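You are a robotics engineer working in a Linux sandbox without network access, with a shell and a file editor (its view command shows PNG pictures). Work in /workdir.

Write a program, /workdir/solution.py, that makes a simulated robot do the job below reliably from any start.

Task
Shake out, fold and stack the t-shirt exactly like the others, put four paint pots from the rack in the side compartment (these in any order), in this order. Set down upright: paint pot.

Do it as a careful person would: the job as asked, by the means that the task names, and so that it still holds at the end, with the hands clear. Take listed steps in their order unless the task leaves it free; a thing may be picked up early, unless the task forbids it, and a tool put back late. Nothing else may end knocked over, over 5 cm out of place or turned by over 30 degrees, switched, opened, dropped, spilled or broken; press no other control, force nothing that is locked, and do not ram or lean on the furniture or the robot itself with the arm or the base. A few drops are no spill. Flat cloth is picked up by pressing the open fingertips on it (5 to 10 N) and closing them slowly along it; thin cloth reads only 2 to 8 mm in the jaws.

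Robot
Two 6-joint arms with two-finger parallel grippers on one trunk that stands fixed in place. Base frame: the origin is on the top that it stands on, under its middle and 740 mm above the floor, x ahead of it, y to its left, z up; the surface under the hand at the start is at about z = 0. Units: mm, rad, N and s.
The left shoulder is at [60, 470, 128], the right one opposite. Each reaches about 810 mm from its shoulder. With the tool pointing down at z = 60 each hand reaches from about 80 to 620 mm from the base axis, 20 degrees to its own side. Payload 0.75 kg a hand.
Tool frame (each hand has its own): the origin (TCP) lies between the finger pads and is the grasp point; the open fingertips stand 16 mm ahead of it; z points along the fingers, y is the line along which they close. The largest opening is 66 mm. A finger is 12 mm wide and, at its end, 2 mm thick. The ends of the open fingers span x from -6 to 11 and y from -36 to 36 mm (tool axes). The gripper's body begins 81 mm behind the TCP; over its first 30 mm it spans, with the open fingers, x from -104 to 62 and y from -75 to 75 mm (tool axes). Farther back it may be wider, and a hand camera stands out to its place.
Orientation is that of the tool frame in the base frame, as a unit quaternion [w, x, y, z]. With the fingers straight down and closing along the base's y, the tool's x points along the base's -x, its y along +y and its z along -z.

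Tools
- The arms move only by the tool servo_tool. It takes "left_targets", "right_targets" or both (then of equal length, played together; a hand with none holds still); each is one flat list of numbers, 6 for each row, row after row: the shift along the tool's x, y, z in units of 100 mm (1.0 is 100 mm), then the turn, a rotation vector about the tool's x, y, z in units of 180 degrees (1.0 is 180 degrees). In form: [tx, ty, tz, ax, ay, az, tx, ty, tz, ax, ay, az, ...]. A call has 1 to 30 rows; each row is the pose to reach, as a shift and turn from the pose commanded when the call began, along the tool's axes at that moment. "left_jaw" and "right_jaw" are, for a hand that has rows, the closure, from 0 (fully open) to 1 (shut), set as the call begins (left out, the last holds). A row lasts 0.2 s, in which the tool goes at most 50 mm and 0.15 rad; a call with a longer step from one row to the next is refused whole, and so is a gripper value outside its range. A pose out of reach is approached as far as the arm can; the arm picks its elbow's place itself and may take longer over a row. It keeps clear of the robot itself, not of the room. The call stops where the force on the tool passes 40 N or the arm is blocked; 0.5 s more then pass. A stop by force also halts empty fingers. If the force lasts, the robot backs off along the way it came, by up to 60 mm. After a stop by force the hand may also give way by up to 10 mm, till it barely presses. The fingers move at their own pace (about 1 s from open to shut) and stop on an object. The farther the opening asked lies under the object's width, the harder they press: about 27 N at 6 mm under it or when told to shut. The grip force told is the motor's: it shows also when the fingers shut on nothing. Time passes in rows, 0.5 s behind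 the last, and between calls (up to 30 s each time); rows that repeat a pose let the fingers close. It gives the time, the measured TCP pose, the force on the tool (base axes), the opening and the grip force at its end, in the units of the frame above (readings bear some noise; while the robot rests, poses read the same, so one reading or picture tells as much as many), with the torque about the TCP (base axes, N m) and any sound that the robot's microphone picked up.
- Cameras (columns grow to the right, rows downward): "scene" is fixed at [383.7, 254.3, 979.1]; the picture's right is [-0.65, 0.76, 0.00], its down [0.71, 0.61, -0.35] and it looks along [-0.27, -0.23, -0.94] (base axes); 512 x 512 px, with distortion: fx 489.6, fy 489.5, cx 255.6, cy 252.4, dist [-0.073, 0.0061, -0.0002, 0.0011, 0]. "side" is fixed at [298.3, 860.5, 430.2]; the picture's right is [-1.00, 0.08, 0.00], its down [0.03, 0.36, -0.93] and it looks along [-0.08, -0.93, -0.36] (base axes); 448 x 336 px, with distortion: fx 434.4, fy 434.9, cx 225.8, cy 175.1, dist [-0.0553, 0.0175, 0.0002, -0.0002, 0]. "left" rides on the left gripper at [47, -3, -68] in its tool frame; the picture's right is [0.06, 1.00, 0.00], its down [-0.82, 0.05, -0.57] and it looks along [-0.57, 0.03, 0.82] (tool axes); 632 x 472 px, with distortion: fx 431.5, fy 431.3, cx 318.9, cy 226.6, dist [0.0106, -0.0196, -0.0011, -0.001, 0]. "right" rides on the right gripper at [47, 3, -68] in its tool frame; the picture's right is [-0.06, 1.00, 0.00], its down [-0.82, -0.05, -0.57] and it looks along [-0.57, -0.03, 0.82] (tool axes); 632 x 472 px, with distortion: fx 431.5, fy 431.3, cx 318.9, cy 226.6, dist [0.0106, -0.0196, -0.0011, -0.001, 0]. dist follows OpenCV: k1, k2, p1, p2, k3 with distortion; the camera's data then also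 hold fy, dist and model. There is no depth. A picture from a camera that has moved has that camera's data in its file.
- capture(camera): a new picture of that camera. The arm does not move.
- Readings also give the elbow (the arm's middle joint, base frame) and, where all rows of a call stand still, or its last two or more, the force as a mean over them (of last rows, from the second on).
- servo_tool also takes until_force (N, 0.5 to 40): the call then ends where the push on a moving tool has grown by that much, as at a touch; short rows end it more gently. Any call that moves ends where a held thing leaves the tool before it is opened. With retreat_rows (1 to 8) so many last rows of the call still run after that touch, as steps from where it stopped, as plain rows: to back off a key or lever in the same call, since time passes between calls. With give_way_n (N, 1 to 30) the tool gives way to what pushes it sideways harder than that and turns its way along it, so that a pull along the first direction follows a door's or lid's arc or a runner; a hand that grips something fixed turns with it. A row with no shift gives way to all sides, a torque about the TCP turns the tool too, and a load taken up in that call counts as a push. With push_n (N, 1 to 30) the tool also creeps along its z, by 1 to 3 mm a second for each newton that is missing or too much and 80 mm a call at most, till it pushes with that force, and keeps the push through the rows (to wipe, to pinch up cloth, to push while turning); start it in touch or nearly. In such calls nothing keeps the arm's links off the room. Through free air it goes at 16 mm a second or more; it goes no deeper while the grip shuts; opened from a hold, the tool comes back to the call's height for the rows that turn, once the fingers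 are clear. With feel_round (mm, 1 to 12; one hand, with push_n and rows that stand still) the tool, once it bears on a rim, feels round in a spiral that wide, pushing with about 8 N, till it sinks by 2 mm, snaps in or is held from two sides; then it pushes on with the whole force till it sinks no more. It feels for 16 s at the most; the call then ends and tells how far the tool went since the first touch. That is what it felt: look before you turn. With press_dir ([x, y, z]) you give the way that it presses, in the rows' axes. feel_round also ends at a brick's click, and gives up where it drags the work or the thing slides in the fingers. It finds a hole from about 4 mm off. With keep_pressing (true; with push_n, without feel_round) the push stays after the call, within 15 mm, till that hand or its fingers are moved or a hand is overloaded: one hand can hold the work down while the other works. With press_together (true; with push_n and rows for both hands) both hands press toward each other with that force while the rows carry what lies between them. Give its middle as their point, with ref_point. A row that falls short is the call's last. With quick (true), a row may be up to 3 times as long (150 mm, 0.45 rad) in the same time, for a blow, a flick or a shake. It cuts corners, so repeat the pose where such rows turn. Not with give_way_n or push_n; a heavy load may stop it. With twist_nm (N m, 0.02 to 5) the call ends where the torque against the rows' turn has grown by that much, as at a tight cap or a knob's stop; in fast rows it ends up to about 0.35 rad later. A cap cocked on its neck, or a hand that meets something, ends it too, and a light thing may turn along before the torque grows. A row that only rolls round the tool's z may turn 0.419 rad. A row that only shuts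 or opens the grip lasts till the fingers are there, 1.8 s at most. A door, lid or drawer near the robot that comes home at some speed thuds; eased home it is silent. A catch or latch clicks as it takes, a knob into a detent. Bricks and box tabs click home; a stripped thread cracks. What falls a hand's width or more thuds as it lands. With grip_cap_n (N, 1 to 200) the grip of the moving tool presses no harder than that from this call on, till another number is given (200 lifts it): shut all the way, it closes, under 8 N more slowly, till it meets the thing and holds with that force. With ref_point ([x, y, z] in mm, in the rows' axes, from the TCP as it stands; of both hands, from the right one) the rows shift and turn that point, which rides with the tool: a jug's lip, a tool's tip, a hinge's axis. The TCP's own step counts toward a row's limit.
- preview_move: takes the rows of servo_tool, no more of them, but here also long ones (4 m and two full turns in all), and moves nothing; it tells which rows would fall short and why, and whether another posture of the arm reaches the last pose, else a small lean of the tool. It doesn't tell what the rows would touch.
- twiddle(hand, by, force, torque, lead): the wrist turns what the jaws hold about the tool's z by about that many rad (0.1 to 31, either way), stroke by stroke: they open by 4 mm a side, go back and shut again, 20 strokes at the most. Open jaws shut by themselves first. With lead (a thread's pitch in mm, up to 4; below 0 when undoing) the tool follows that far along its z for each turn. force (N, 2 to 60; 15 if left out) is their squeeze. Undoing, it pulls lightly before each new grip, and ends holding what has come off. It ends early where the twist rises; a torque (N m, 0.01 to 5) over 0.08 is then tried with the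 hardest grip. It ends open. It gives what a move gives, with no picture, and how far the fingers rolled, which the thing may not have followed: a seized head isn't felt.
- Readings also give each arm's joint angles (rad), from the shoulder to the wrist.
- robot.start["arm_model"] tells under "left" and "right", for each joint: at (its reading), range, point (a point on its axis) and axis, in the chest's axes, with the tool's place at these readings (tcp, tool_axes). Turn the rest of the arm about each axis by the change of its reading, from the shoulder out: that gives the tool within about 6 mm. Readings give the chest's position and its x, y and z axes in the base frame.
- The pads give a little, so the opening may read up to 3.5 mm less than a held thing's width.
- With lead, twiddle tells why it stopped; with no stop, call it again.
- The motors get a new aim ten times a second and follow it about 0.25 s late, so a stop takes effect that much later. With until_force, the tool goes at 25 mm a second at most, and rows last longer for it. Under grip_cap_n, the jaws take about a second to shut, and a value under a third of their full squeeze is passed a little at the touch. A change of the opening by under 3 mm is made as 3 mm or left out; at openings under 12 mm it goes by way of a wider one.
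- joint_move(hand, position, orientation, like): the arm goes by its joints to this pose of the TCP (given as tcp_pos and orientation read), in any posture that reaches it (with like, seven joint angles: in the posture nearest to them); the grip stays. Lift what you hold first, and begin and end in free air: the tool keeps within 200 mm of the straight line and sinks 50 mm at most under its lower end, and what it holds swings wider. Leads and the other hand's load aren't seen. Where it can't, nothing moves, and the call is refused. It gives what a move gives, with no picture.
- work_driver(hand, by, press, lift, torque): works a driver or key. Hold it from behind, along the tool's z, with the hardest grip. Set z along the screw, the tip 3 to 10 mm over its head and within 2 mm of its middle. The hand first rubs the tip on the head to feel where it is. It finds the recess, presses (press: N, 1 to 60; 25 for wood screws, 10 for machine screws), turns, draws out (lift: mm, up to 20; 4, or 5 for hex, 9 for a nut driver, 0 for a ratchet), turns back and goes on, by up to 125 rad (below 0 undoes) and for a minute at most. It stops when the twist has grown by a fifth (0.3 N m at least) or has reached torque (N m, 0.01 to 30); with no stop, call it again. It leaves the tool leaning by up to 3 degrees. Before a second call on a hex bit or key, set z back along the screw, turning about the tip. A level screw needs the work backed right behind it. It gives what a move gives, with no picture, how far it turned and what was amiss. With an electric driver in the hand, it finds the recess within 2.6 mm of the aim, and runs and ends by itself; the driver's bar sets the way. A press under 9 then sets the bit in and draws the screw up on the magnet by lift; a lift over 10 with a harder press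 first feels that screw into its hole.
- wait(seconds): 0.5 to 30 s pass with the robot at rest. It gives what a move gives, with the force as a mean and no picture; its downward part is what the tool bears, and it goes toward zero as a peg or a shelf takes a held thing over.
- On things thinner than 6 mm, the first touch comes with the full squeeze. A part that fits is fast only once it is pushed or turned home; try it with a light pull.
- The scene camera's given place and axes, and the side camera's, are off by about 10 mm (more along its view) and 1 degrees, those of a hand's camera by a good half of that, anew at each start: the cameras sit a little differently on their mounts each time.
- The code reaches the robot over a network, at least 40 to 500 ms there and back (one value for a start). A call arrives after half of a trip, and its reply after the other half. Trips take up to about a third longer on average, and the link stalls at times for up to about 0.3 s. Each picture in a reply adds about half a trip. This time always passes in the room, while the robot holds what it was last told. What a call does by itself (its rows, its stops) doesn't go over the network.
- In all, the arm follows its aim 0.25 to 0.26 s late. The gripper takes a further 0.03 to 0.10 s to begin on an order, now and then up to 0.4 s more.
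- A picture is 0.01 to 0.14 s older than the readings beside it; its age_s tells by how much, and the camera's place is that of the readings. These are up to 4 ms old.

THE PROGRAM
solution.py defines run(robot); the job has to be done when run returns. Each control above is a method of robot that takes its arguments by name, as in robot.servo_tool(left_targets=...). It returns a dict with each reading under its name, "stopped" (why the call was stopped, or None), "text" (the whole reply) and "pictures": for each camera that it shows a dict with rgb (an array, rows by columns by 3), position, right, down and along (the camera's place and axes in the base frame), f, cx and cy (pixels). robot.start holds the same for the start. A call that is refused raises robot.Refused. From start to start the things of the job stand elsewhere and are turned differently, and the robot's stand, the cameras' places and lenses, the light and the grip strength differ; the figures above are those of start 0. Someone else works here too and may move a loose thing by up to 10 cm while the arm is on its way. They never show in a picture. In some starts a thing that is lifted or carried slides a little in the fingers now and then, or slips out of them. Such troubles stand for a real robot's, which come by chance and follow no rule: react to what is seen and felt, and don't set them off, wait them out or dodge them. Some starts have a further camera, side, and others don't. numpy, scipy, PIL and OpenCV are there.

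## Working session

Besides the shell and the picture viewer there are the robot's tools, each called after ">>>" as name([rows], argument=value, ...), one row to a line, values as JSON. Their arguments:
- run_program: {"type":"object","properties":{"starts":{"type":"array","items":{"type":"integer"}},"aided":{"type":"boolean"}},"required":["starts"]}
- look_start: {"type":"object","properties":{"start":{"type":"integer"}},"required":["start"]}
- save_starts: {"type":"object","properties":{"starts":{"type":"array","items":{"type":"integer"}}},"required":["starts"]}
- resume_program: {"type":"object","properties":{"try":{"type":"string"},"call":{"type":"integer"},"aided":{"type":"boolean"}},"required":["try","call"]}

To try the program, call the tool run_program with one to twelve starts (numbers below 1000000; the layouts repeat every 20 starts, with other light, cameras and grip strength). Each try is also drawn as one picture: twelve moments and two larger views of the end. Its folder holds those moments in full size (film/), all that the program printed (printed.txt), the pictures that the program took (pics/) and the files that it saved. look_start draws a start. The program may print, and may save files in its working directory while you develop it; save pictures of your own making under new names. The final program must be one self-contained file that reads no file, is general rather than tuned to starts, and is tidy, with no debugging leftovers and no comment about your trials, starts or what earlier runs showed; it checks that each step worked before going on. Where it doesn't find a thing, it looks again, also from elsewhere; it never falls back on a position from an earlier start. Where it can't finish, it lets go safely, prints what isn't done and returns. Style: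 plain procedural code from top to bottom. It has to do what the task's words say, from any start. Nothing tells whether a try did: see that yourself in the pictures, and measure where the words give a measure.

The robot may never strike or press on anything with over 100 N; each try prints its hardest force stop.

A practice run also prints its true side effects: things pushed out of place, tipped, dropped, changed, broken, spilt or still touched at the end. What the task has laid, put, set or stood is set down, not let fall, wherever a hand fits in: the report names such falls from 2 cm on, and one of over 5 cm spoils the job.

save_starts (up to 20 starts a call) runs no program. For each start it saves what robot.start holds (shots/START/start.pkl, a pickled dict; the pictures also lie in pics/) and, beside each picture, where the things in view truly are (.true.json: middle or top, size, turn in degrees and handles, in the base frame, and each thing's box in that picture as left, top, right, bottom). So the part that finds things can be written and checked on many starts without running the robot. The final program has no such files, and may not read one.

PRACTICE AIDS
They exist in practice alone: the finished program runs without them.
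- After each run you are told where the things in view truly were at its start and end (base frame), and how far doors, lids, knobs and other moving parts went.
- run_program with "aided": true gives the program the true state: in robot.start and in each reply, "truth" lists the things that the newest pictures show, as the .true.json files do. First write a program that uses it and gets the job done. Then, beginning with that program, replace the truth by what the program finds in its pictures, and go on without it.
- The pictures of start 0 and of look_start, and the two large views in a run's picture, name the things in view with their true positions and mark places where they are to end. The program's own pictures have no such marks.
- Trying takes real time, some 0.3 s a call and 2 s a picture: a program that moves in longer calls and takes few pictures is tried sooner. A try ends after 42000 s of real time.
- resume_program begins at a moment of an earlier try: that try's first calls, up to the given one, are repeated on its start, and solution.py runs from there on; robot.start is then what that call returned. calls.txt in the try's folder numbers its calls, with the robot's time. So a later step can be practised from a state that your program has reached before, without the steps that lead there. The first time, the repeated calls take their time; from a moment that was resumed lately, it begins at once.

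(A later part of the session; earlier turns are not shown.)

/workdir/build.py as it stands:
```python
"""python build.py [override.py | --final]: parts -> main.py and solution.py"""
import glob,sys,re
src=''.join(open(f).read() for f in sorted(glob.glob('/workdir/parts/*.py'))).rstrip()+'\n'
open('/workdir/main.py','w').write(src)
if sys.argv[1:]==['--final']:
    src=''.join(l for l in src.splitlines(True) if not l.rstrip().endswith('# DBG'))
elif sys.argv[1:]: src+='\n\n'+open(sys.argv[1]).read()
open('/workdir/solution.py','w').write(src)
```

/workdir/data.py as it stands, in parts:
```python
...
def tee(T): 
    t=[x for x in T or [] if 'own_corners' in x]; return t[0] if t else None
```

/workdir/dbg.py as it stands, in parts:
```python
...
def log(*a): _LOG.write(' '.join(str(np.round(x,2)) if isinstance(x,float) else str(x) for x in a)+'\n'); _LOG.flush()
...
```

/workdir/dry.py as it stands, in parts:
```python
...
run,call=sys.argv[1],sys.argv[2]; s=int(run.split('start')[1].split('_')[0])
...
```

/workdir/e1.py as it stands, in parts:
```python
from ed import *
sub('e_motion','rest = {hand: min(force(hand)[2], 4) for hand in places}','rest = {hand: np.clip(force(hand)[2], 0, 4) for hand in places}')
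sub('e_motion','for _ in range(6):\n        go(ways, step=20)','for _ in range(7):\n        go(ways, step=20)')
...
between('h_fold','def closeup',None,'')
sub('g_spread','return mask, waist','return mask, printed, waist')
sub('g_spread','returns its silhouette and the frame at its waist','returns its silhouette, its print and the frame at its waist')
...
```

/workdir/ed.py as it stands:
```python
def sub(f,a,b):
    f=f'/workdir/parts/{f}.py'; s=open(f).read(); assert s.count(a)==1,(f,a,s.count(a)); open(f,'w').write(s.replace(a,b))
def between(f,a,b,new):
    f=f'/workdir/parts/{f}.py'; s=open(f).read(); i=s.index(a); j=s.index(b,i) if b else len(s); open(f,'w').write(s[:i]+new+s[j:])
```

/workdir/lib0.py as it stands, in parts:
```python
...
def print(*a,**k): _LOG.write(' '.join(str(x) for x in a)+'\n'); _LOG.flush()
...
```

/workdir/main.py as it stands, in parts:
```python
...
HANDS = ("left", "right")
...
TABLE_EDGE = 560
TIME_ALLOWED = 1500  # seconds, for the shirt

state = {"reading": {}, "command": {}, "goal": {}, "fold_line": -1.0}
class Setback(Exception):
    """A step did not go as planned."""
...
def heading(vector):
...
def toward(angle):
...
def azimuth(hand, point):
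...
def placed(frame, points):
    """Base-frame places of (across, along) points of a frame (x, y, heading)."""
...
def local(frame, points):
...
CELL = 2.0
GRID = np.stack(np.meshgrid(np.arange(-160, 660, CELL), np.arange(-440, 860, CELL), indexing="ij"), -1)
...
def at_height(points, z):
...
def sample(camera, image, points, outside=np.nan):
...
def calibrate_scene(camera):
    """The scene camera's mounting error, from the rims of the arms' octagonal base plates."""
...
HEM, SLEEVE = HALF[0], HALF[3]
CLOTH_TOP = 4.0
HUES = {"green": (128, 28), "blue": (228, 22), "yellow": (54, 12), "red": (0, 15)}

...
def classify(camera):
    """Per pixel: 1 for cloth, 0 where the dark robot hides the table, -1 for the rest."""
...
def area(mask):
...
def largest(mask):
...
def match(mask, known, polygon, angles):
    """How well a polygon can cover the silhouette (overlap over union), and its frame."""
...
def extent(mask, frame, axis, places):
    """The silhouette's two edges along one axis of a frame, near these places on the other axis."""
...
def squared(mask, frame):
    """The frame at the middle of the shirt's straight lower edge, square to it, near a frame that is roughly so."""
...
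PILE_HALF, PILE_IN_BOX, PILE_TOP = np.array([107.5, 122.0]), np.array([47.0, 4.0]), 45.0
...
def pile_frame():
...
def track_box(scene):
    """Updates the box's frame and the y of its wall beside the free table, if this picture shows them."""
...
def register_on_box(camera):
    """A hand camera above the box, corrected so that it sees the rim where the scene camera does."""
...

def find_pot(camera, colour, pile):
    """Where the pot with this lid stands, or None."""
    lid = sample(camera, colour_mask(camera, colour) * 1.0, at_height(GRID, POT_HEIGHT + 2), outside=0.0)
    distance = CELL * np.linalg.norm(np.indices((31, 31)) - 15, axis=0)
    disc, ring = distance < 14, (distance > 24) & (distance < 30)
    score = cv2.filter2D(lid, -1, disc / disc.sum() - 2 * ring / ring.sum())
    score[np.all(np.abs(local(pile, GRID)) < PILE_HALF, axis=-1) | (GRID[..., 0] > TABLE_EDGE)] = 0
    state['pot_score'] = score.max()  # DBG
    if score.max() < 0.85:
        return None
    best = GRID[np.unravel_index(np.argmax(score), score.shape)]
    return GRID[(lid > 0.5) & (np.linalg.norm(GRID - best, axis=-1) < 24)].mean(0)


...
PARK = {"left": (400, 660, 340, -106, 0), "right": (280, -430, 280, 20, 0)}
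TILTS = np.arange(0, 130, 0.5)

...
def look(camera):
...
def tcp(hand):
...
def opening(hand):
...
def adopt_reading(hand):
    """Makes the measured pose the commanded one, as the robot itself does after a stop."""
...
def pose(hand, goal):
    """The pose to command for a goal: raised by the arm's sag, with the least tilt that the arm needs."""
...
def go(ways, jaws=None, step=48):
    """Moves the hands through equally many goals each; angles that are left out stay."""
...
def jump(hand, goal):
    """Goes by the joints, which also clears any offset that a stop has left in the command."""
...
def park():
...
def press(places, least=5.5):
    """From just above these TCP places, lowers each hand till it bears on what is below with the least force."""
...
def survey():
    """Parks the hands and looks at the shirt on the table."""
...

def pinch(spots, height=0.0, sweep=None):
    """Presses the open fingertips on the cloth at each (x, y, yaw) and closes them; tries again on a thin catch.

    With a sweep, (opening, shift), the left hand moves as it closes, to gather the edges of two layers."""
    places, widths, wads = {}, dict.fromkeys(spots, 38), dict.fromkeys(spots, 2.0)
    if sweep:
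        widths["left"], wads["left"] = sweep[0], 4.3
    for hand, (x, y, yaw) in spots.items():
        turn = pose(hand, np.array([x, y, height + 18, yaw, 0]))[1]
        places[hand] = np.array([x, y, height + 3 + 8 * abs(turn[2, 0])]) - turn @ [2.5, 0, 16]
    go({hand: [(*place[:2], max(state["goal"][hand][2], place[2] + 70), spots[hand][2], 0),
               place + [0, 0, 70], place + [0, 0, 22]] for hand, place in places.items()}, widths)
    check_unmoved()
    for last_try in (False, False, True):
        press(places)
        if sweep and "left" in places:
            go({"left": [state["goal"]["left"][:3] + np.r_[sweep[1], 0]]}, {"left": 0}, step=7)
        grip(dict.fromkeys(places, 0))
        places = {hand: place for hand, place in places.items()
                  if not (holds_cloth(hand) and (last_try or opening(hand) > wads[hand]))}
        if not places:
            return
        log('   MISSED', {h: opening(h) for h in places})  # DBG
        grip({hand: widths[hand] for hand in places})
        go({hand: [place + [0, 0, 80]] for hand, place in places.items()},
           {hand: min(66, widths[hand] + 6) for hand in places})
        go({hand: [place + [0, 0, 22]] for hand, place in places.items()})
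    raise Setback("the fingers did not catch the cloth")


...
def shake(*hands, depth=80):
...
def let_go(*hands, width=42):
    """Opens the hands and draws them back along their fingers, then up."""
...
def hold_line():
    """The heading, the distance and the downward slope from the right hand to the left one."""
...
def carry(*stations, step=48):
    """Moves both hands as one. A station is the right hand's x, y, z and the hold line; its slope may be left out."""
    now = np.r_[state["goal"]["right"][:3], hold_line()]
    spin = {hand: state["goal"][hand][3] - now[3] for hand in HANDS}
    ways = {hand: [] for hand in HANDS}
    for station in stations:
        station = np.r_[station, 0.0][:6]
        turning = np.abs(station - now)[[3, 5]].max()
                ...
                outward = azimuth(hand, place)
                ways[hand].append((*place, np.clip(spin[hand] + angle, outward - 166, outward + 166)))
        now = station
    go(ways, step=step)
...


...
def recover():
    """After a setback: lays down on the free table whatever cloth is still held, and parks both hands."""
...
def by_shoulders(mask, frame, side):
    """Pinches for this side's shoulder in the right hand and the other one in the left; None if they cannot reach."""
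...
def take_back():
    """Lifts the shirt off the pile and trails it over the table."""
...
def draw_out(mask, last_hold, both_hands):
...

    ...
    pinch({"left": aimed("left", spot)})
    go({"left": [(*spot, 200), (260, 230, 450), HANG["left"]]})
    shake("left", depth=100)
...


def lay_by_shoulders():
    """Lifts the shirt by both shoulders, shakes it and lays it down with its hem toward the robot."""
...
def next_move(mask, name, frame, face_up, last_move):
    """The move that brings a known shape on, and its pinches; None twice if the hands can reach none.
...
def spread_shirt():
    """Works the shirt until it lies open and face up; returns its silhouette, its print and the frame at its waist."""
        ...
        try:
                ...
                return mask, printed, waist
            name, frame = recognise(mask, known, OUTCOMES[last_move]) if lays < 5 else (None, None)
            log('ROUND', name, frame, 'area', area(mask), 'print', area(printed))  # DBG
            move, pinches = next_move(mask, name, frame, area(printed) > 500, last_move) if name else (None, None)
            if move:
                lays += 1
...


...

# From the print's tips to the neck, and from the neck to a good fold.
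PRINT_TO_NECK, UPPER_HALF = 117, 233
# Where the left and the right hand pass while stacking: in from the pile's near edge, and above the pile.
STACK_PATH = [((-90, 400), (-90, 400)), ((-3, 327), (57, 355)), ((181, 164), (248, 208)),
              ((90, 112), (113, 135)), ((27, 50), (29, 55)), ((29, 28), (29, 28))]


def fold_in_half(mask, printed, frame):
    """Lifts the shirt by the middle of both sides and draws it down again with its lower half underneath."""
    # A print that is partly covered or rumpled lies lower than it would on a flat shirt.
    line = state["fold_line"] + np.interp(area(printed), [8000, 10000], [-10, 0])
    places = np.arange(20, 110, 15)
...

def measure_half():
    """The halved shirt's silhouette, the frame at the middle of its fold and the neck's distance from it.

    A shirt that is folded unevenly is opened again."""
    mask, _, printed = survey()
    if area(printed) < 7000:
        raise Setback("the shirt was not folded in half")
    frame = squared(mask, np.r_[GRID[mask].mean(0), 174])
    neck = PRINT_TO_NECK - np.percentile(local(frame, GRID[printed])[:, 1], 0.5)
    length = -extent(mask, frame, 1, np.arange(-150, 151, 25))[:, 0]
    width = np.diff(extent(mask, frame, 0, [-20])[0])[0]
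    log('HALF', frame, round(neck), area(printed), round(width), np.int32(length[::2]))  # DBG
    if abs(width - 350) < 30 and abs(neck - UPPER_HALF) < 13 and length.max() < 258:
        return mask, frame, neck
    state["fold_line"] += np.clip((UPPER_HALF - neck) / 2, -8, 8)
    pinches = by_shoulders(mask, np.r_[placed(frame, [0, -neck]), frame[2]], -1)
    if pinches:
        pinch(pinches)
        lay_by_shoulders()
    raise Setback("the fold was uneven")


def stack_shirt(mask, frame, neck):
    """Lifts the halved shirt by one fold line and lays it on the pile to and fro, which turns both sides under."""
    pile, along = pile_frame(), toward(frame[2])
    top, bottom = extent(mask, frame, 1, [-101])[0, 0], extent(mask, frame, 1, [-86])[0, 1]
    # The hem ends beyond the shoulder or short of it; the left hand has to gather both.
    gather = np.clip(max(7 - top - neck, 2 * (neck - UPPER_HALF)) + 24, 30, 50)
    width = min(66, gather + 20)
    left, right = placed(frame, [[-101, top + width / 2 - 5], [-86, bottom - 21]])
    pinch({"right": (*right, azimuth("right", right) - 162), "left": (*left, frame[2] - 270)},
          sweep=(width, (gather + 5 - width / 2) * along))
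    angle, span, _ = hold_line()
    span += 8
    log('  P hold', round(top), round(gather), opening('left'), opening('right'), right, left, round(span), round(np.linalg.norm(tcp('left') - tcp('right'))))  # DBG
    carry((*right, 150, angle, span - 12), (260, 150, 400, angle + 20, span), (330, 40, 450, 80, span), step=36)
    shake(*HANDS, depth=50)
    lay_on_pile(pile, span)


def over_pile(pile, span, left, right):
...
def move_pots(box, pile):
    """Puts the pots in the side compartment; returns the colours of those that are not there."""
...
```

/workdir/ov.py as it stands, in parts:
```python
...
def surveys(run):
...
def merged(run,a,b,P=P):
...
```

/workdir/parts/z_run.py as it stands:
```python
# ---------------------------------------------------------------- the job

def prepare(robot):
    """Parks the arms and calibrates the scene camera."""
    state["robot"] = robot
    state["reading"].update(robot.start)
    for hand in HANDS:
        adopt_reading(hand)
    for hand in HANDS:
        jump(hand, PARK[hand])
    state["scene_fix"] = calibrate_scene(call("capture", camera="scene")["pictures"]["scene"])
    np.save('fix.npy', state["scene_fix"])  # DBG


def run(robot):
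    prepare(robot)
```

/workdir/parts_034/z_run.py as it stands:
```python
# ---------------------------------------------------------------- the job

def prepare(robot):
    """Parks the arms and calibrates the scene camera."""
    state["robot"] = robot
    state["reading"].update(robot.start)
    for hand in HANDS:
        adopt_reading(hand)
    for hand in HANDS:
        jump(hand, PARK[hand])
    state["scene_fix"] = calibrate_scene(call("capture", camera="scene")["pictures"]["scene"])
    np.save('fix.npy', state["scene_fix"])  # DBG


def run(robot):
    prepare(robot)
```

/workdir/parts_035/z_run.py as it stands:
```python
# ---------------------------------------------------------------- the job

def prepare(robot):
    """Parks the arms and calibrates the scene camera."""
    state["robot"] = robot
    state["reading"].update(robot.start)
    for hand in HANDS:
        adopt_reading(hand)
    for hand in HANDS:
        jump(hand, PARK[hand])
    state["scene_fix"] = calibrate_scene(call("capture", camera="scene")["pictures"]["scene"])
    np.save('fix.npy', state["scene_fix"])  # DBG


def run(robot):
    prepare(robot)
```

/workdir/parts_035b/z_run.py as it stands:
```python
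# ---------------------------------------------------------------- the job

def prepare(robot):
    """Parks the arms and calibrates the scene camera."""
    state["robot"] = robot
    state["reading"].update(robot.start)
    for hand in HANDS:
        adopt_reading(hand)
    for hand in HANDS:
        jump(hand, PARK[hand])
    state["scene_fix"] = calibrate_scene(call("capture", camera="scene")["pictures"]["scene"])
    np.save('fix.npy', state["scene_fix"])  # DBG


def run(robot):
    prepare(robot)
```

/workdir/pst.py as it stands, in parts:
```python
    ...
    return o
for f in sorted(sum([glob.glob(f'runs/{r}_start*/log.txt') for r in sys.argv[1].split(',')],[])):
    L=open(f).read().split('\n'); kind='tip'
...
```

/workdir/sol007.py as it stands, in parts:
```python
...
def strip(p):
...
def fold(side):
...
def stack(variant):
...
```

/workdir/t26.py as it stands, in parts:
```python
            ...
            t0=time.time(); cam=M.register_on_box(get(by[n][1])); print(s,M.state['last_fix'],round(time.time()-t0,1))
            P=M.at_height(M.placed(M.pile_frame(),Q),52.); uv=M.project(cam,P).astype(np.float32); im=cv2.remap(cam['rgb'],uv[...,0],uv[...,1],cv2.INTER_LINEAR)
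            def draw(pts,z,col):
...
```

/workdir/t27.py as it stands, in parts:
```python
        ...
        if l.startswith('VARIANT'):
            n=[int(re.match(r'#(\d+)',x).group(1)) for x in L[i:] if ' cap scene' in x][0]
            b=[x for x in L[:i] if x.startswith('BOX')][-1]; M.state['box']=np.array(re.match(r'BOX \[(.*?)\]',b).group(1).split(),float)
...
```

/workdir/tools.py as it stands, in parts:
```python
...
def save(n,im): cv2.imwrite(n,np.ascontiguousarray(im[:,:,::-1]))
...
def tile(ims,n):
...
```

View /workdir/v/a.png

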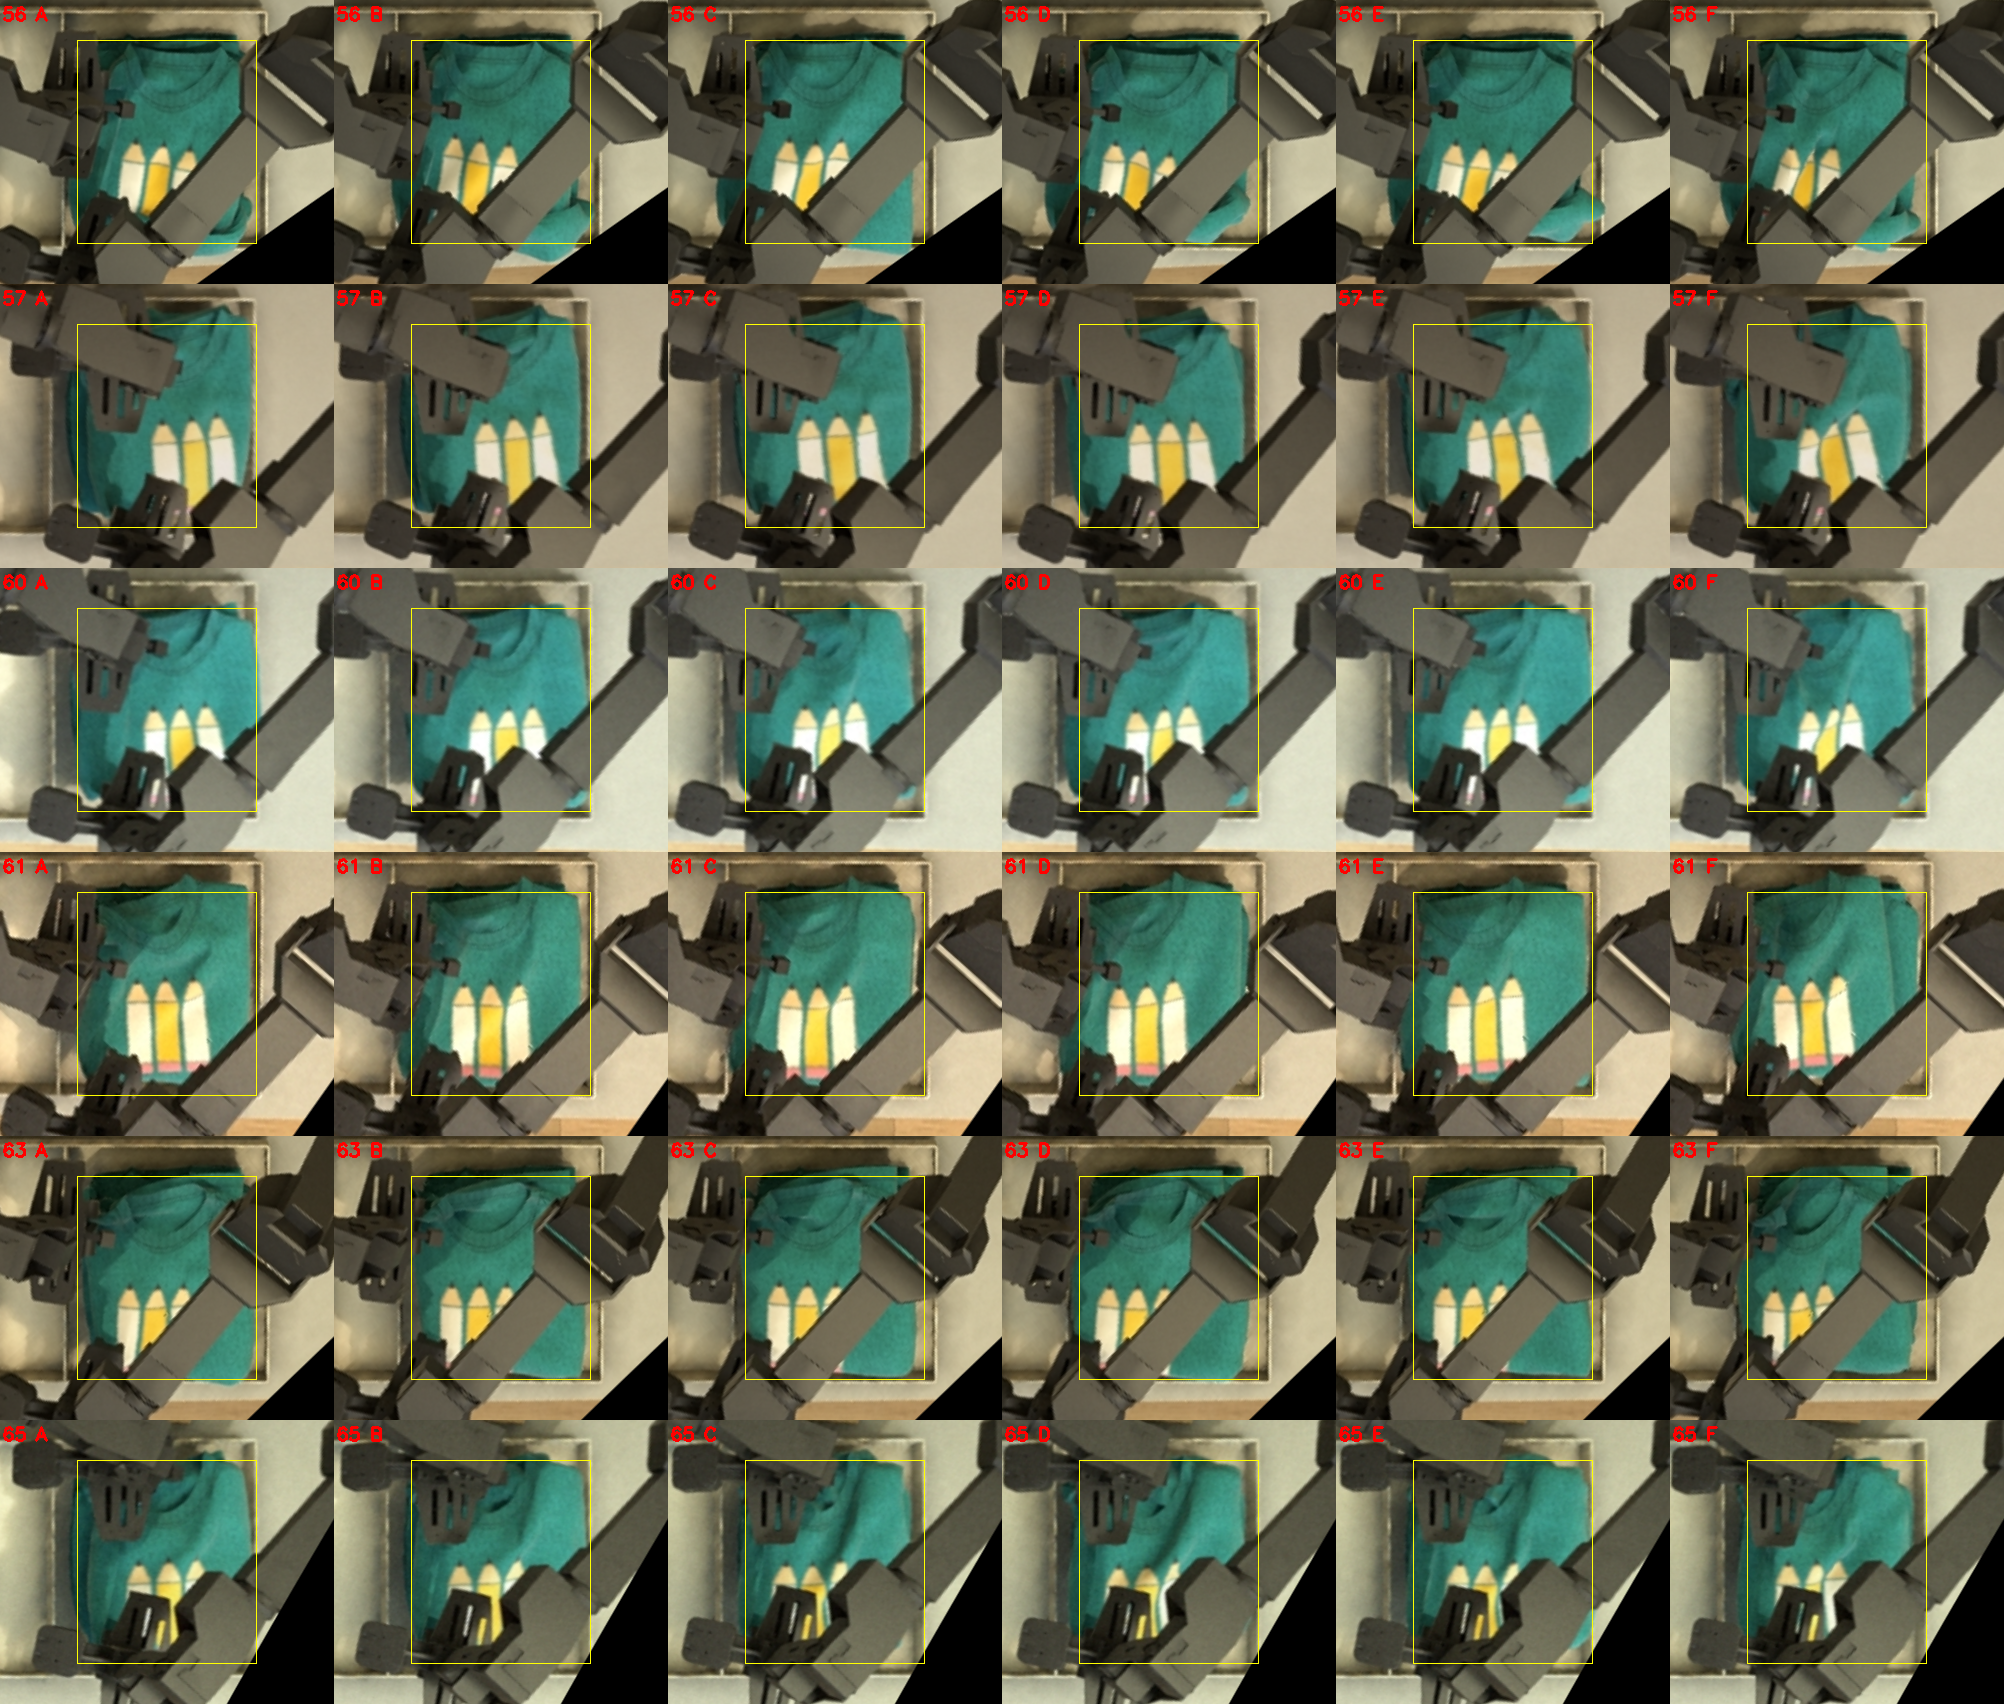

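```bash
cd /workdir; cat > t28.py <<'E'
import sys,re,json,glob,numpy as np,cv2,main as M
from data import *; from tools import tile,save; import ov
ims=[]
A,B=np.meshgrid(np.arange(-270,270,1.2),np.arange(-290,30,1.2)); Q=np.stack([A,B],-1)
for f in sorted(sum((glob.glob(f'runs/{r}_start*/log.txt') for r in sys.argv[1:]),[])):
    run=f.split('/')[1]; L=open(f).read().split('\n'); S=ov.surveys(run)
    for i,l in enumerate(L):
        if not l.startswith('HALF'): continue
        n=[int(re.match(r'#(\d+)',x).group(1)) for x in L[:i] if ' cap scene' in x][-1]; _,a,b,T=[s for s in S if s[0]==n][0]
        fr=np.array(re.match(r'HALF \[(.*?)\]',l).group(1).split(),float); t=tee(T)
        o=M.local(fr,np.array(t['own_corners']+[t['neck']])[:,:2]) if t else np.zeros((5,2))
        nxt=[x[:34].strip() for x in L[i+1:i+70] if re.search('MISSED|P hold|SETBACK',x)][:1]
        print(run,l[l.index(']')+1:],'hem',np.int32(o[np.argsort(o[:2,0])]).tolist(),'neck',np.int32(o[4]),nxt)
        im=ov.merged(run,a,b,M.at_height(M.placed(fr,Q),6.))
        for p in o: cv2.circle(im,tuple(np.int32((p+[270,290])/1.2).tolist()),3,(255,255,0),-1)
        cv2.line(im,(141,0),(141,266),(255,0,0)); cv2.putText(im,run[:3]+run[9:],(2,20),0,.6,(255,0,0),2); ims.append(im)
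save('v/a.png',tile(ims,4))
E
python t28.py 035
```

```text
035_start56  240 10380.0 358 [212 227 244 238 239 226 225] hem [[-197, -203], [156, -230]] neck [   8 -239] ["MISSED {'right': 0.0}"]
035_start57  228 10708.0 364 [238 243 245 246 245 244 241] hem [[-166, -236], [183, -239]] neck [  -2 -221] ["MISSED {'right': 0.0}"]
035_start59  228 10652.0 352 [191 251 252 251 247 245 241] hem [[-107, -234], [169, -239]] neck [  -1 -218] ["MISSED {'right': 0.0, 'left': 3"]
035_start60  223 10004.0 354 [234 237 238 239 241 243 245] hem [[-171, -234], [164, -242]] neck [  -7 -227] ["MISSED {'right': 0.0}"]
035_start61  238 10580.0 347 [219 225 240 229 236 226 221] hem [[-174, -220], [168, -209]] neck [   1 -232] ["MISSED {'right': 0.0}"]
035_start62  234 10972.0 352 [227 229 240 232 237 234 234] hem [[-175, -225], [180, -235]] neck [  -3 -231] ['P hold -230 30 7.2 3.2 [220.4 20']
035_start63  227 10492.0 376 [218 240 242 244 245 245 243] hem [[-117, -231], [145, -242]] neck [   4 -228] ["MISSED {'right': 0.0}"]
035_start65  235 11072.0 359 [239 240 238 237 243 236 236] hem [[-179, -239], [176, -237]] neck [ -12 -233] ["MISSED {'right': 0.0, 'left': 4"]
035_start66  233 10752.0 359 [240 243 244 244 246 246 244] hem [[-145, -232], [161, -246]] neck [   7 -228] ["MISSED {'right': 0.0}"]
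035_start67  237 10472.0 351 [236 235 244 235 246 229 229] hem [[-168, -234], [171, -227]] neck [  -4 -235] ["MISSED {'right': 1.6, 'left': 3"]
```

View /workdir/v/a.png

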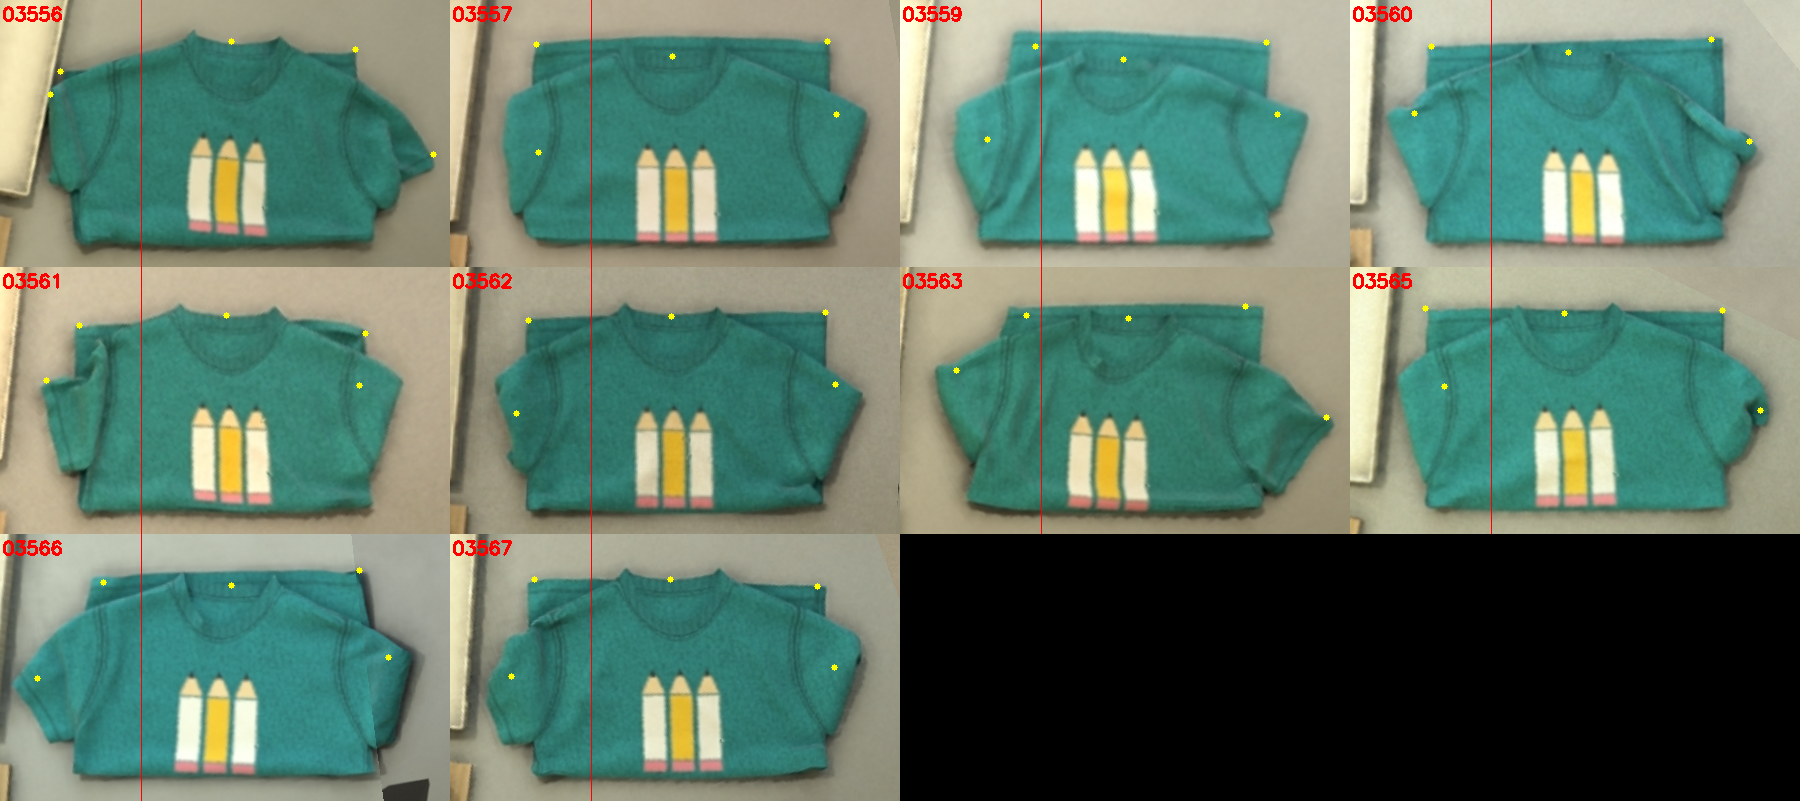

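```bash
cd /workdir; python - <<'E'
from ed import *
# levelled pinch
sub('f_cloth','''def pinch(spots, height=0.0, sweep=None):''','''def level_lean(hand, goal):
    """The lean that takes the place of a far hand's outward tilt, so that both its fingertips stay level."""
    outward = azimuth(hand, goal)
    tilt = np.degrees(np.arcsin(pose(hand, np.r_[goal, 0])[1][:2, 2] @ toward(outward)))
    share = toward(goal[3] - outward)[0]
    return tilt / share if tilt > 1 and abs(share) > 0.7 else 0.0


def pinch(spots, height=0.0, sweep=None):''')
sub('f_cloth','''    places, widths, wads = {}, dict''','''    places, angles, widths, wads = {}, {}, dict''')
sub('f_cloth','''        turn = pose(hand, np.array([x, y, height + 18, yaw, 0]))[1]
''','''        angles[hand] = yaw, level_lean(hand, (x, y, height + 18, yaw))
        turn = pose(hand, np.r_[x, y, height + 18, angles[hand]])[1]
''')
sub('f_cloth','''place[2] + 70), spots[hand][2], 0),
               place + [0, 0, 70], place + [0, 0, 22]] for hand''','''place[2] + 70), angles[hand][0], 0),
               (*place[:2], place[2] + 70, *angles[hand]), place + [0, 0, 22]] for hand''')
sub('f_cloth','''outward - 166, outward + 166)))''','''outward - 166, outward + 166), 0))''')
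sub('g_spread','''go({"left": [(*spot, 200), (260''','''go({"left": [(*spot, 200, azimuth("left", spot), 0), (260''')
sub('g_spread','''if lays < 5 else''','''if lays < 7 else''')
sub('g_spread','''            move, pinches = next_move(mask, name, frame, area(printed) > 500, last_move) if name else (None, None)
''','''            # A collar that stays folded over the print comes free when the shirt is turned over.
            face_up = area(printed) > (500 if lays < 3 else 3000)
            move, pinches = next_move(mask, name, frame, face_up, last_move) if name else (None, None)
''')
between('h_fold','# From the print','def fold_in_half','''# From the print's tips to the neck, and from the neck to a good fold.
PRINT_TO_NECK, UPPER_HALF = 117, 231
# Where the left and the right hand pass while stacking: in from the pile's near edge, and above the pile.
STACK_PATH = [((-90, 400), (-90, 400)), ((17, 327), (77, 355)), ((201, 164), (268, 208)),
              ((155, 75), (185, 90)), ((28, 28), (26, 30))]
PATS = [(-80, -75), (-80, 90), (-80, 0)]


''')
between('h_fold','def measure_half',None,'''def measure_half():
    """The halved shirt's silhouette, the frame at the middle of its fold and the neck's distance from it."""
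    mask, _, printed = survey()
    if area(printed) < 7000:
        raise Setback("the shirt was not folded in half")
    frame = squared(mask, np.r_[GRID[mask].mean(0), 174])
    return mask, frame, PRINT_TO_NECK - np.percentile(local(frame, GRID[printed])[:, 1], 0.5)


def folded_evenly(mask, frame, neck):
    """Whether the halved shirt has its full width, with the hem just showing beside the near shoulder."""
    width = np.diff(extent(mask, frame, 0, [-20])[0])[0]
    length = -extent(mask, frame, 1, np.arange(-135, 136, 27))[:, 0]
    log('HALF', frame, round(neck), round(width), np.int32(length[::2]))  # DBG
    return abs(width - 350) < 30 and 220 < neck < 240 and -20 < length[0] - neck < 22 and length.max() < 258


def reopen(mask, frame, neck):
    """Lifts the halved shirt by its shoulders and lays it open again."""
    pinches = by_shoulders(mask, np.r_[placed(frame, [0, -neck]), frame[2]], -1)
    if pinches:
        pinch(pinches)
        lay_by_shoulders()


def take_half(mask, frame, neck):
    """Pinches the halved shirt at both ends of its near fold line; lets go again unless every layer is caught."""
    top, bottom = extent(mask, frame, 1, [-101])[0, 0], extent(mask, frame, 1, [-86])[0, 1]
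    # The hem ends beyond the shoulder or short of it; the left hand has to gather both.
    gather = np.clip(max(7 - top - neck, 2 * (neck - UPPER_HALF)) + 24, 30, 50)
    width = min(66, gather + 20)
    left, right = placed(frame, [[-101, top + width / 2 - 5], [-86, bottom - 21]])
    try:
        pinch({"right": (*right, azimuth("right", right) - 162), "left": (*left, frame[2] - 270)},
              sweep=(width, (gather + 5 - width / 2) * toward(frame[2])))
        log('  P hold', round(top), round(gather), opening('left'), opening('right'), right, left, round(hold_line()[1]), round(np.linalg.norm(tcp('left') - tcp('right'))))  # DBG
        if opening("left") < 3.4 or opening("right") < 1.9:
            raise Setback("the fingers missed a layer")
    except Setback as setback:
        log('SETBACK', setback)  # DBG
        recover()
        return False
    return True


def over_pile(span, left, right):
    """The station at which each hand is at its place of STACK_PATH."""
    pile, (aside, rise) = pile_frame(), np.subtract(right, left)
    length = np.sqrt(span ** 2 - aside ** 2 - rise ** 2)
    return (*placed(pile, [right[0] - PILE_HALF[0], length / 2 + 11]), PILE_TOP + right[1],
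            pile[2] + 180 - heading([length, aside]), span, np.degrees(np.arcsin(rise / span)))


def lay_on_pile():
    """Lifts the halved shirt by its fold line and lays it on the pile to and fro, which turns both sides under."""
    angle, span, _ = hold_line()
    span += 8
    carry((*state["goal"]["right"][:2], 150, angle, span - 12), (260, 150, 400, angle + 20, span),
          (330, 40, 450, 80, span), step=36)
    shake(*HANDS, depth=50)
    stations = [over_pile(span, *places) for places in STACK_PATH]
    for part in (stations[:1], stations[1:2], stations[2:3], stations[3:]):
        carry(*part, step=30)
    let_go(*HANDS, width=30)
    park()


def pat_down(pats):
    """Flattens the ridge that the fingers have left along the stacked shirt's near edge."""
    pile = pile_frame()
    for spot in placed(pile, pats):
        place = np.r_[spot, PILE_TOP + 26]
        go({"right": [(*spot, 170, pile[2] + 90), place + [0, 0, 70], place + [0, 0, 40]]}, {"right": 25})
        press({"right": place})
        log('   pat', round(tcp('right')[2]))  # DBG
        go({"right": [place + [0, 0, 90]]})


def untidiness():
    """Looks down on the stacked shirt: its worst fault, as a share of what is allowed."""
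    park()
    track_box(look("scene"))
    pile = pile_frame()
    go({"right": [(*placed(pile, [-5, 6]), 415, pile[2] - 90, -33)]})
    log('STACKED patted')  # DBG
    return worst_fault(register_on_box(look("right")), pile)


def fold_and_stack():
    """One attempt at the shirt, from wherever it lies; whether it has come onto the pile."""
    fold_in_half(*spread_shirt())
    half = measure_half()
    even = folded_evenly(*half)
    if even and take_half(*half):
        lay_on_pile()
        log('STACKED'); look('scene')  # DBG
        pat_down(PATS)
        park(); log('STACKED near'); look('scene'); pat_down([(80, -50), (80, 60)])  # DBG
        return True
    if not even:
        state["fold_line"] += np.clip((UPPER_HALF - half[2]) / 2, -8, 8)
    reopen(*measure_half())
    return False


''')
sub('h_fold','''    state["fold_line"]''' if False else '''# From the print's tips to the neck, and from the neck to a good fold.
PRINT_TO_NECK, UPPER_HALF = 117, 231
''','''UPPER_HALF = 231  # from the neck to a good fold
''')
sub('c_shirt','''CLOTH_TOP = 4.0
''','''CLOTH_TOP, PRINT_TO_NECK = 4.0, 117.0
''')
sub('d_box','''def find_pot(''','''def worst_fault(camera, pile):
    """From a picture taken above the pile: the top shirt's worst fault, as a share of what is allowed."""
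    points, labels = local(pile, GRID), classify(camera)
    edge, top = (sample(camera, labels, at_height(GRID, PILE_TOP + rise), outside=0.0) for rise in (10, 28))
    outline = points[largest(ndimage.binary_opening(edge > 0.5, iterations=2))]
    inside = np.all(np.abs(points) < PILE_HALF - [20, 22], axis=-1)
    printed = points[largest(ndimage.binary_closing(ndimage.binary_opening((top < -0.5) & inside), iterations=4))]
    if min(len(outline), len(printed)) < 500:
        return np.inf
    tips = np.percentile(printed[:, 1], 0.5)
    pencils = printed[(printed[:, 1] > tips + 30) & (printed[:, 1] < tips + 85)]
    lean = np.polyfit(pencils[:, 1], pencils[:, 0], 1)[0]
    faults = [(np.abs(outline).max(0) - PILE_HALF).max() / 18,
              abs(tips - PRINT_TO_NECK + PILE_HALF[1]) / 20,
              abs(pencils[:, 0].mean()) / 32,
              abs(len(pencils) * CELL ** 2 / 55 - PRINT_WIDTH) / 12]
    log('CHECK', np.round(faults, 2).tolist(), 'out', np.int32(-outline.min(0) - PILE_HALF), np.int32(outline.max(0) - PILE_HALF), 'tips', round(tips), 'mid', round(pencils[:, 0].mean()), 'width', round(len(pencils) * 4 / 55), 'lean', round(lean, 2), state['last_fix'])  # DBG
    return max(faults)


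def find_pot(''')
sub('c_shirt','CLOTH_TOP, PRINT_TO_NECK = 4.0, 117.0','CLOTH_TOP, PRINT_TO_NECK, PRINT_WIDTH = 4.0, 117.0, 92.0')
open('parts/z_run.py','w').write('''# ---------------------------------------------------------------- the job

def prepare():
    """Parks the arms, calibrates the scene camera and finds the box, if need be with the right hand's camera."""
    for hand in HANDS:
        adopt_reading(hand)
    for hand in HANDS:
        jump(hand, PARK[hand])
    state["scene_fix"] = calibrate_scene(call("capture", camera="scene")["pictures"]["scene"])
    np.save('fix.npy', state["scene_fix"])  # DBG
    for outlook in BOX_OUTLOOKS:
        track_box(look("scene"))
        if "box" in state:
            return
        go({"right": [outlook]})
        track_box(look("right"))
        park()
    if "box" not in state:
        raise Setback("the box with the pile was not found")


def stack_shirt():
    """Folds and stacks the shirt until it lies neatly or the time is used up; returns what is left undone."""
    allowance = 1.0
    while state["reading"]["clock"] < TIME_ALLOWED:
        try:
            if fold_and_stack():
                if untidiness() <= allowance:
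                    return []
                if state["reading"]["clock"] > TIME_ALLOWED - TIME_PER_FOLD:
                    return ["the t-shirt is on the pile, but not neatly folded"]
                allowance = min(allowance + 0.15, 1.3)
                park()
                take_back()
        except Setback as setback:
            log('SETBACK', setback)  # DBG
            recover()
    return ["the t-shirt is not folded and stacked"]


def run(robot):
    state["robot"] = robot
    state["reading"].update(robot.start)
    shirt, pots = ["the t-shirt is not folded and stacked"], list(HUES)
    try:
        prepare()
        shirt = stack_shirt()
        log('SHIRT', shirt)  # DBG
        pots = move_pots(state["box"], pile_frame())
        park()
    except Setback as setback:
        print("Stopped:", setback)
        recover()
    undone = shirt + [f"the {colour} pot is not in the side compartment" for colour in pots]
    print("Not done: " + "; ".join(undone) if undone else "The t-shirt is stacked and the four pots are in the side compartment.")
''')
sub('a_head','TIME_ALLOWED = 1500  # seconds, for the shirt','TIME_ALLOWED, TIME_PER_FOLD = 1500, 450  # seconds: for the shirt, and for one attempt at it')
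sub('e_motion','TILTS = np','BOX_OUTLOOKS = ((370, -185, 415, -90, -33), (330, -120, 400, -90, -33), (370, -250, 415, -90, -33))\nTILTS = np')
E
python build.py; sed -i 's/^            P=M.at_height(M.placed(M.pile_frame(),Q),52.)/            M.log=print; M.worst_fault(cam,M.pile_frame()); P=M.at_height(M.placed(M.pile_frame(),Q),52.)/' t26.py; python t26.py 035:56 035:57 035:59 035:60 035:61 035:63 035:65 | grep CHECK; cat dry.py
```

```text
CHECK [1.5, 0.02, 0.87, 0.15] out [26  5] [ 1 15] tips -5 mid -28 width 90 lean -0.13 (3.0, array([ 0.4,  0. , -1.5]), 0.101)
CHECK [1.67, 0.61, 0.07, 0.17] out [18 30] [-11 -11] tips -17 mid 2 width 94 lean 0.16 (-3.0, array([-4. ,  0.3,  1.7]), 0.038)
CHECK [1.2, 0.12, 0.36, 0.08] out [21 10] [-10  -9] tips -7 mid -11 width 91 lean 0.07 (-3.0, array([-1.4,  1.6, -1.5]), 0.07)
CHECK [0.68, 0.93, 0.11, 0.27] out [12  9] [ -5 -12] tips -24 mid 4 width 95 lean 0.07 (-3.0, array([ 1.2, -0.6, -1.1]), 0.119)
CHECK [1.12, 0.51, 1.02, 0.01] out [20  7] [-10  -3] tips 5 mid -32 width 92 lean -0.03 (-3.0, array([-2. , -0.4,  0.1]), 0.091)
CHECK [0.36, 0.16, 0.81, 0.08] out [6 2] [  0 -14] tips -2 mid -26 width 91 lean 0.06 (3.0, array([-2.2,  1. , -0. ]), 0.036)
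"""kinematic dry run: python dry.py RUN CAPINDEX  (fixed truth/pictures from that capture)"""
import sys,os,json,pickle,shutil,numpy as np
from scipy.spatial.transform import Rotation as Rot
sys.path.insert(0,'/workdir'); import tools
run,call=sys.argv[1],sys.argv[2]; s=int(run.split('start')[1].split('_')[0])
def arr(c):
    for k in('position','right','down','along'): c[k]=np.array(c[k])
    return c
class R:
    class Refused(Exception): pass
    def __init__(m):
        os.chdir('/workdir')
        m.st=pickle.load(open(f'/workdir/shots/{s%20}/start.pkl','rb')); m.start=dict(m.st); m.pose={}; m.t=1.
        for h in('left','right'):
            q=m.st[h+'_orientation']; m.pose[h]=(np.array(m.st[h+'_tcp_pos']),Rot.from_quat([*q[1:],q[0]]).as_matrix())
        import data,ov
        S={n:(a,b) for n,a,b,T in ov.surveys(run)}; m.seq=[S[int(c)] for c in call.split(',')]; m.truth=[]; m.k=0; m.load=data.get
        m.start['truth']=m.truth; m.start['clock']=1.; m.w={'left':66,'right':66}
    def reply(m):
        r={k:v for k,v in m.st.items() if k not in('pictures','arm_model')}; r.update(clock=m.t,stopped=None,text='',truth=m.truth,pictures={})
        for h,(p,M) in m.pose.items():
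            r[h+'_tcp_pos']=list(np.r_[p[:2],max(p[2]-10,18)]); r[h+'_orientation']=list(np.roll(Rot.from_matrix(M).as_quat(),1)); r[h+'_contact_force']=[0,0,max(0,28-p[2])*1.5]; r[h+'_gripper_width']=max(3.5,m.w[h])
        return r
    def servo_tool(m,**a):
        for h in m.pose:
            if h+'_targets' in a:
                rows=np.reshape(a[h+'_targets'],(-1,6)); assert len(rows)<=30; k=3 if a.get('quick') else 1
                P=np.vstack([[0,0,0],rows[:,:3]*100]); Q=Rot.from_rotvec(np.vstack([[0,0,0],rows[:,3:]*np.pi]))
                assert np.linalg.norm(np.diff(P,axis=0),axis=1).max()<=50*k and (Q[:-1].inv()*Q[1:]).magnitude().max()<=.15*k
                p,M=m.pose[h]; m.pose[h]=(p+M@P[-1],M@Q[-1].as_matrix()); W=p+P@M.T; r=np.linalg.norm(W[:,:2]-[60,470 if h=='left' else -470],axis=1); k=np.argmin(r); r[k]<185 and open(d+'/log.txt','a').write(f'   NEAR {h} {np.int32(W[k])} r={r[k]:.0f}\n')
                if h+'_jaw' in a: m.w[h]=66*(1-a[h+'_jaw'])
        m.t+=.2*len(rows)+.8; return m.reply()
    def joint_move(m,hand,position,orientation,like=None):
        m.pose[hand]=(np.array(position),Rot.from_quat(np.roll(orientation,-1)).as_matrix()); m.t+=3; return m.reply()
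    def wait(m,seconds): m.t+=seconds; return m.reply()
    def capture(m,camera): r=m.reply(); a,b=m.seq[min(m.k,len(m.seq)-1)]; r['pictures']={camera:m.load(a if camera=='scene' else b)}; m.k+=camera=='left'; return r
d=f'/tmp/{sys.argv[3] if len(sys.argv)>3 else 0}_start{s}'; shutil.rmtree(d,ignore_errors=True); os.makedirs(d); os.chdir(d)
import dbg; r=R(); os.chdir(d); r.start['clock']=0; import solution; solution.move_pots=lambda *a:[]; solution.check_unmoved=lambda:None; solution.calibrate_scene=lambda c:np.load(f'/workdir/runs/{run}/fix.npy'); solution.run(r); print('robot time',r.t); print(''.join(l for l in open('log.txt') if not l.startswith('#') and 'press' not in l)[-3000:])
```

```bash
cd /workdir; python - <<'E'
from ed import *
sub('d_box','''    lean = np.polyfit(pencils[:, 1], pencils[:, 0], 1)[0]
''','''    lean = np.polyfit(pencils[:, 1], pencils[:, 0], 1)[0]  # DBG
''')
sub('d_box','PILE_HALF[1]) / 20','PILE_HALF[1]) / 22')
s=open('dry.py').read().replace("solution.check_unmoved=lambda:None;","solution.check_unmoved=lambda:None; solution.worst_fault=lambda *a:0; solution.register_on_box=lambda c:c;")
open('dry.py','w').write(s)
import ov
print([n for n,*_ in ov.surveys('035_start60')])
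E
python build.py; grep -n "ROUND\|HALF" runs/035_start60/log.txt | cut -c1-80
```

```text
[4, 20, 46, 63, 87, 103]
7:ROUND None None area 30400.0 print 672.0
28:ROUND None None area 56720.0 print 0.0
65:ROUND by sleeve -1 [267.7 429.4 327.8] area 103896.0 print 6340.0
91:ROUND open [280.7  76.1  83.5] area 154984.0 print 0.0
126:ROUND ready [406.  314.6 166.3] area 136892.0 print 7836.0
148:HALF [205.2 294.1 175.1] 223 10004.0 354 [234 237 238 239 241 243 245]
```

```bash
cd /workdir; python dry.py 035_start60 4,20,46,63,87,103,103 0 2>&1 | tail -50; grep -E "!!|NEAR" /tmp/0_start60/log.txt | head
```

```text
ROUND None None area 30400.0 print 672.0
BOX [ 374.7 -137.7   -1.6] pile [ 375.5 -182.9    2.2] wall 30.48 0.05
ROUND None None area 56720.0 print 0.0
   far end [513.1  81.7] 573 714
   NEAR left [203 582 421] r=182
   NEAR left [203 582 421] r=182
   stretch 580 530 [0.]
BOX [ 373.2 -135.8   -2. ] pile [ 375.5 -182.9    2.2] wall 31.58 0.04
   body [435.9 244.  186. ] [425 438 425 402 328 262 190 159 156] 112 [  0 223 180]
   fits {'open': 0.66, 'by sleeve +1': 0.79, 'by sleeve -1': 0.9}
ROUND by sleeve -1 [267.7 429.4 327.8] area 103896.0 print 6340.0
   move lay_by_side 1 {'right': [228, 180, 75], 'left': [512, 84, -18]}
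   side hold -18 300
   NEAR left [216 498  37] r=159
   NEAR left [216 498  37] r=159
   NEAR left [216 498  37] r=159
   NEAR left [224 499 181] r=168
BOX [ 375.  -135.8   -1.8] pile [ 375.5 -182.9    2.2] wall 32.03 0.04
   fits {'open': 0.87}
ROUND open [280.7  76.1  83.5] area 154984.0 print 0.0
   move lay_by_shoulders 1 {'right': [475, 117, 54], 'left': [105, 206, -80]}
   NEAR left [213 370 341] r=183
   NEAR left [237 512 496] r=182
   NEAR left [237 512 496] r=182
   stretch 377 417 [0. 0.]
   NEAR left [221 539 431] r=176
BOX [ 374.8 -135.8   -1.5] pile [ 375.5 -182.8    2.3] wall 32.48 0.04
   body [406.  314.6 166.3] [341 341 340 340 341 341 341 340 339] 3 [203 216 212]
ROUND ready [406.  314.6 166.3] area 136892.0 print 7836.0
  F hold [406.  314.6 166.3] [380.1 161.6] [453.2 461.9] 708 [-11.0]
   NEAR left [238 459  33] r=179
   NEAR left [238 459  33] r=179
   NEAR left [238 459  33] r=179
   NEAR left [244 459 178] r=185
BOX [ 375.1 -137.7   -1.9] pile [ 375.5 -182.8    2.3] wall 29.81 0.04
HALF [205.2 294.1 175.1] 223 354 [235 238 239 241 243 242]
   MISSED {'left': 3.5}
   MISSED {'left': 3.5}
  P hold -238 46 3.5 3.5 [219.1 206.6] [405.8 175.7] 169 169
STACKED
   pat 34
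   pat 18
   pat 27
STACKED near
   pat 47
   pat 36
BOX [ 374.9 -137.7   -1.7] pile [ 375.5 -182.8    2.3] wall 30.26 0.04
STACKED patted
SHIRT []

   NEAR left [203 582 421] r=182
   NEAR left [203 582 421] r=182
   NEAR left [216 498  37] r=159
   NEAR left [216 498  37] r=159
   NEAR left [216 498  37] r=159
   NEAR left [224 499 181] r=168
   NEAR left [213 370 341] r=183
   NEAR left [237 512 496] r=182
   NEAR left [237 512 496] r=182
   NEAR left [221 539 431] r=176
```

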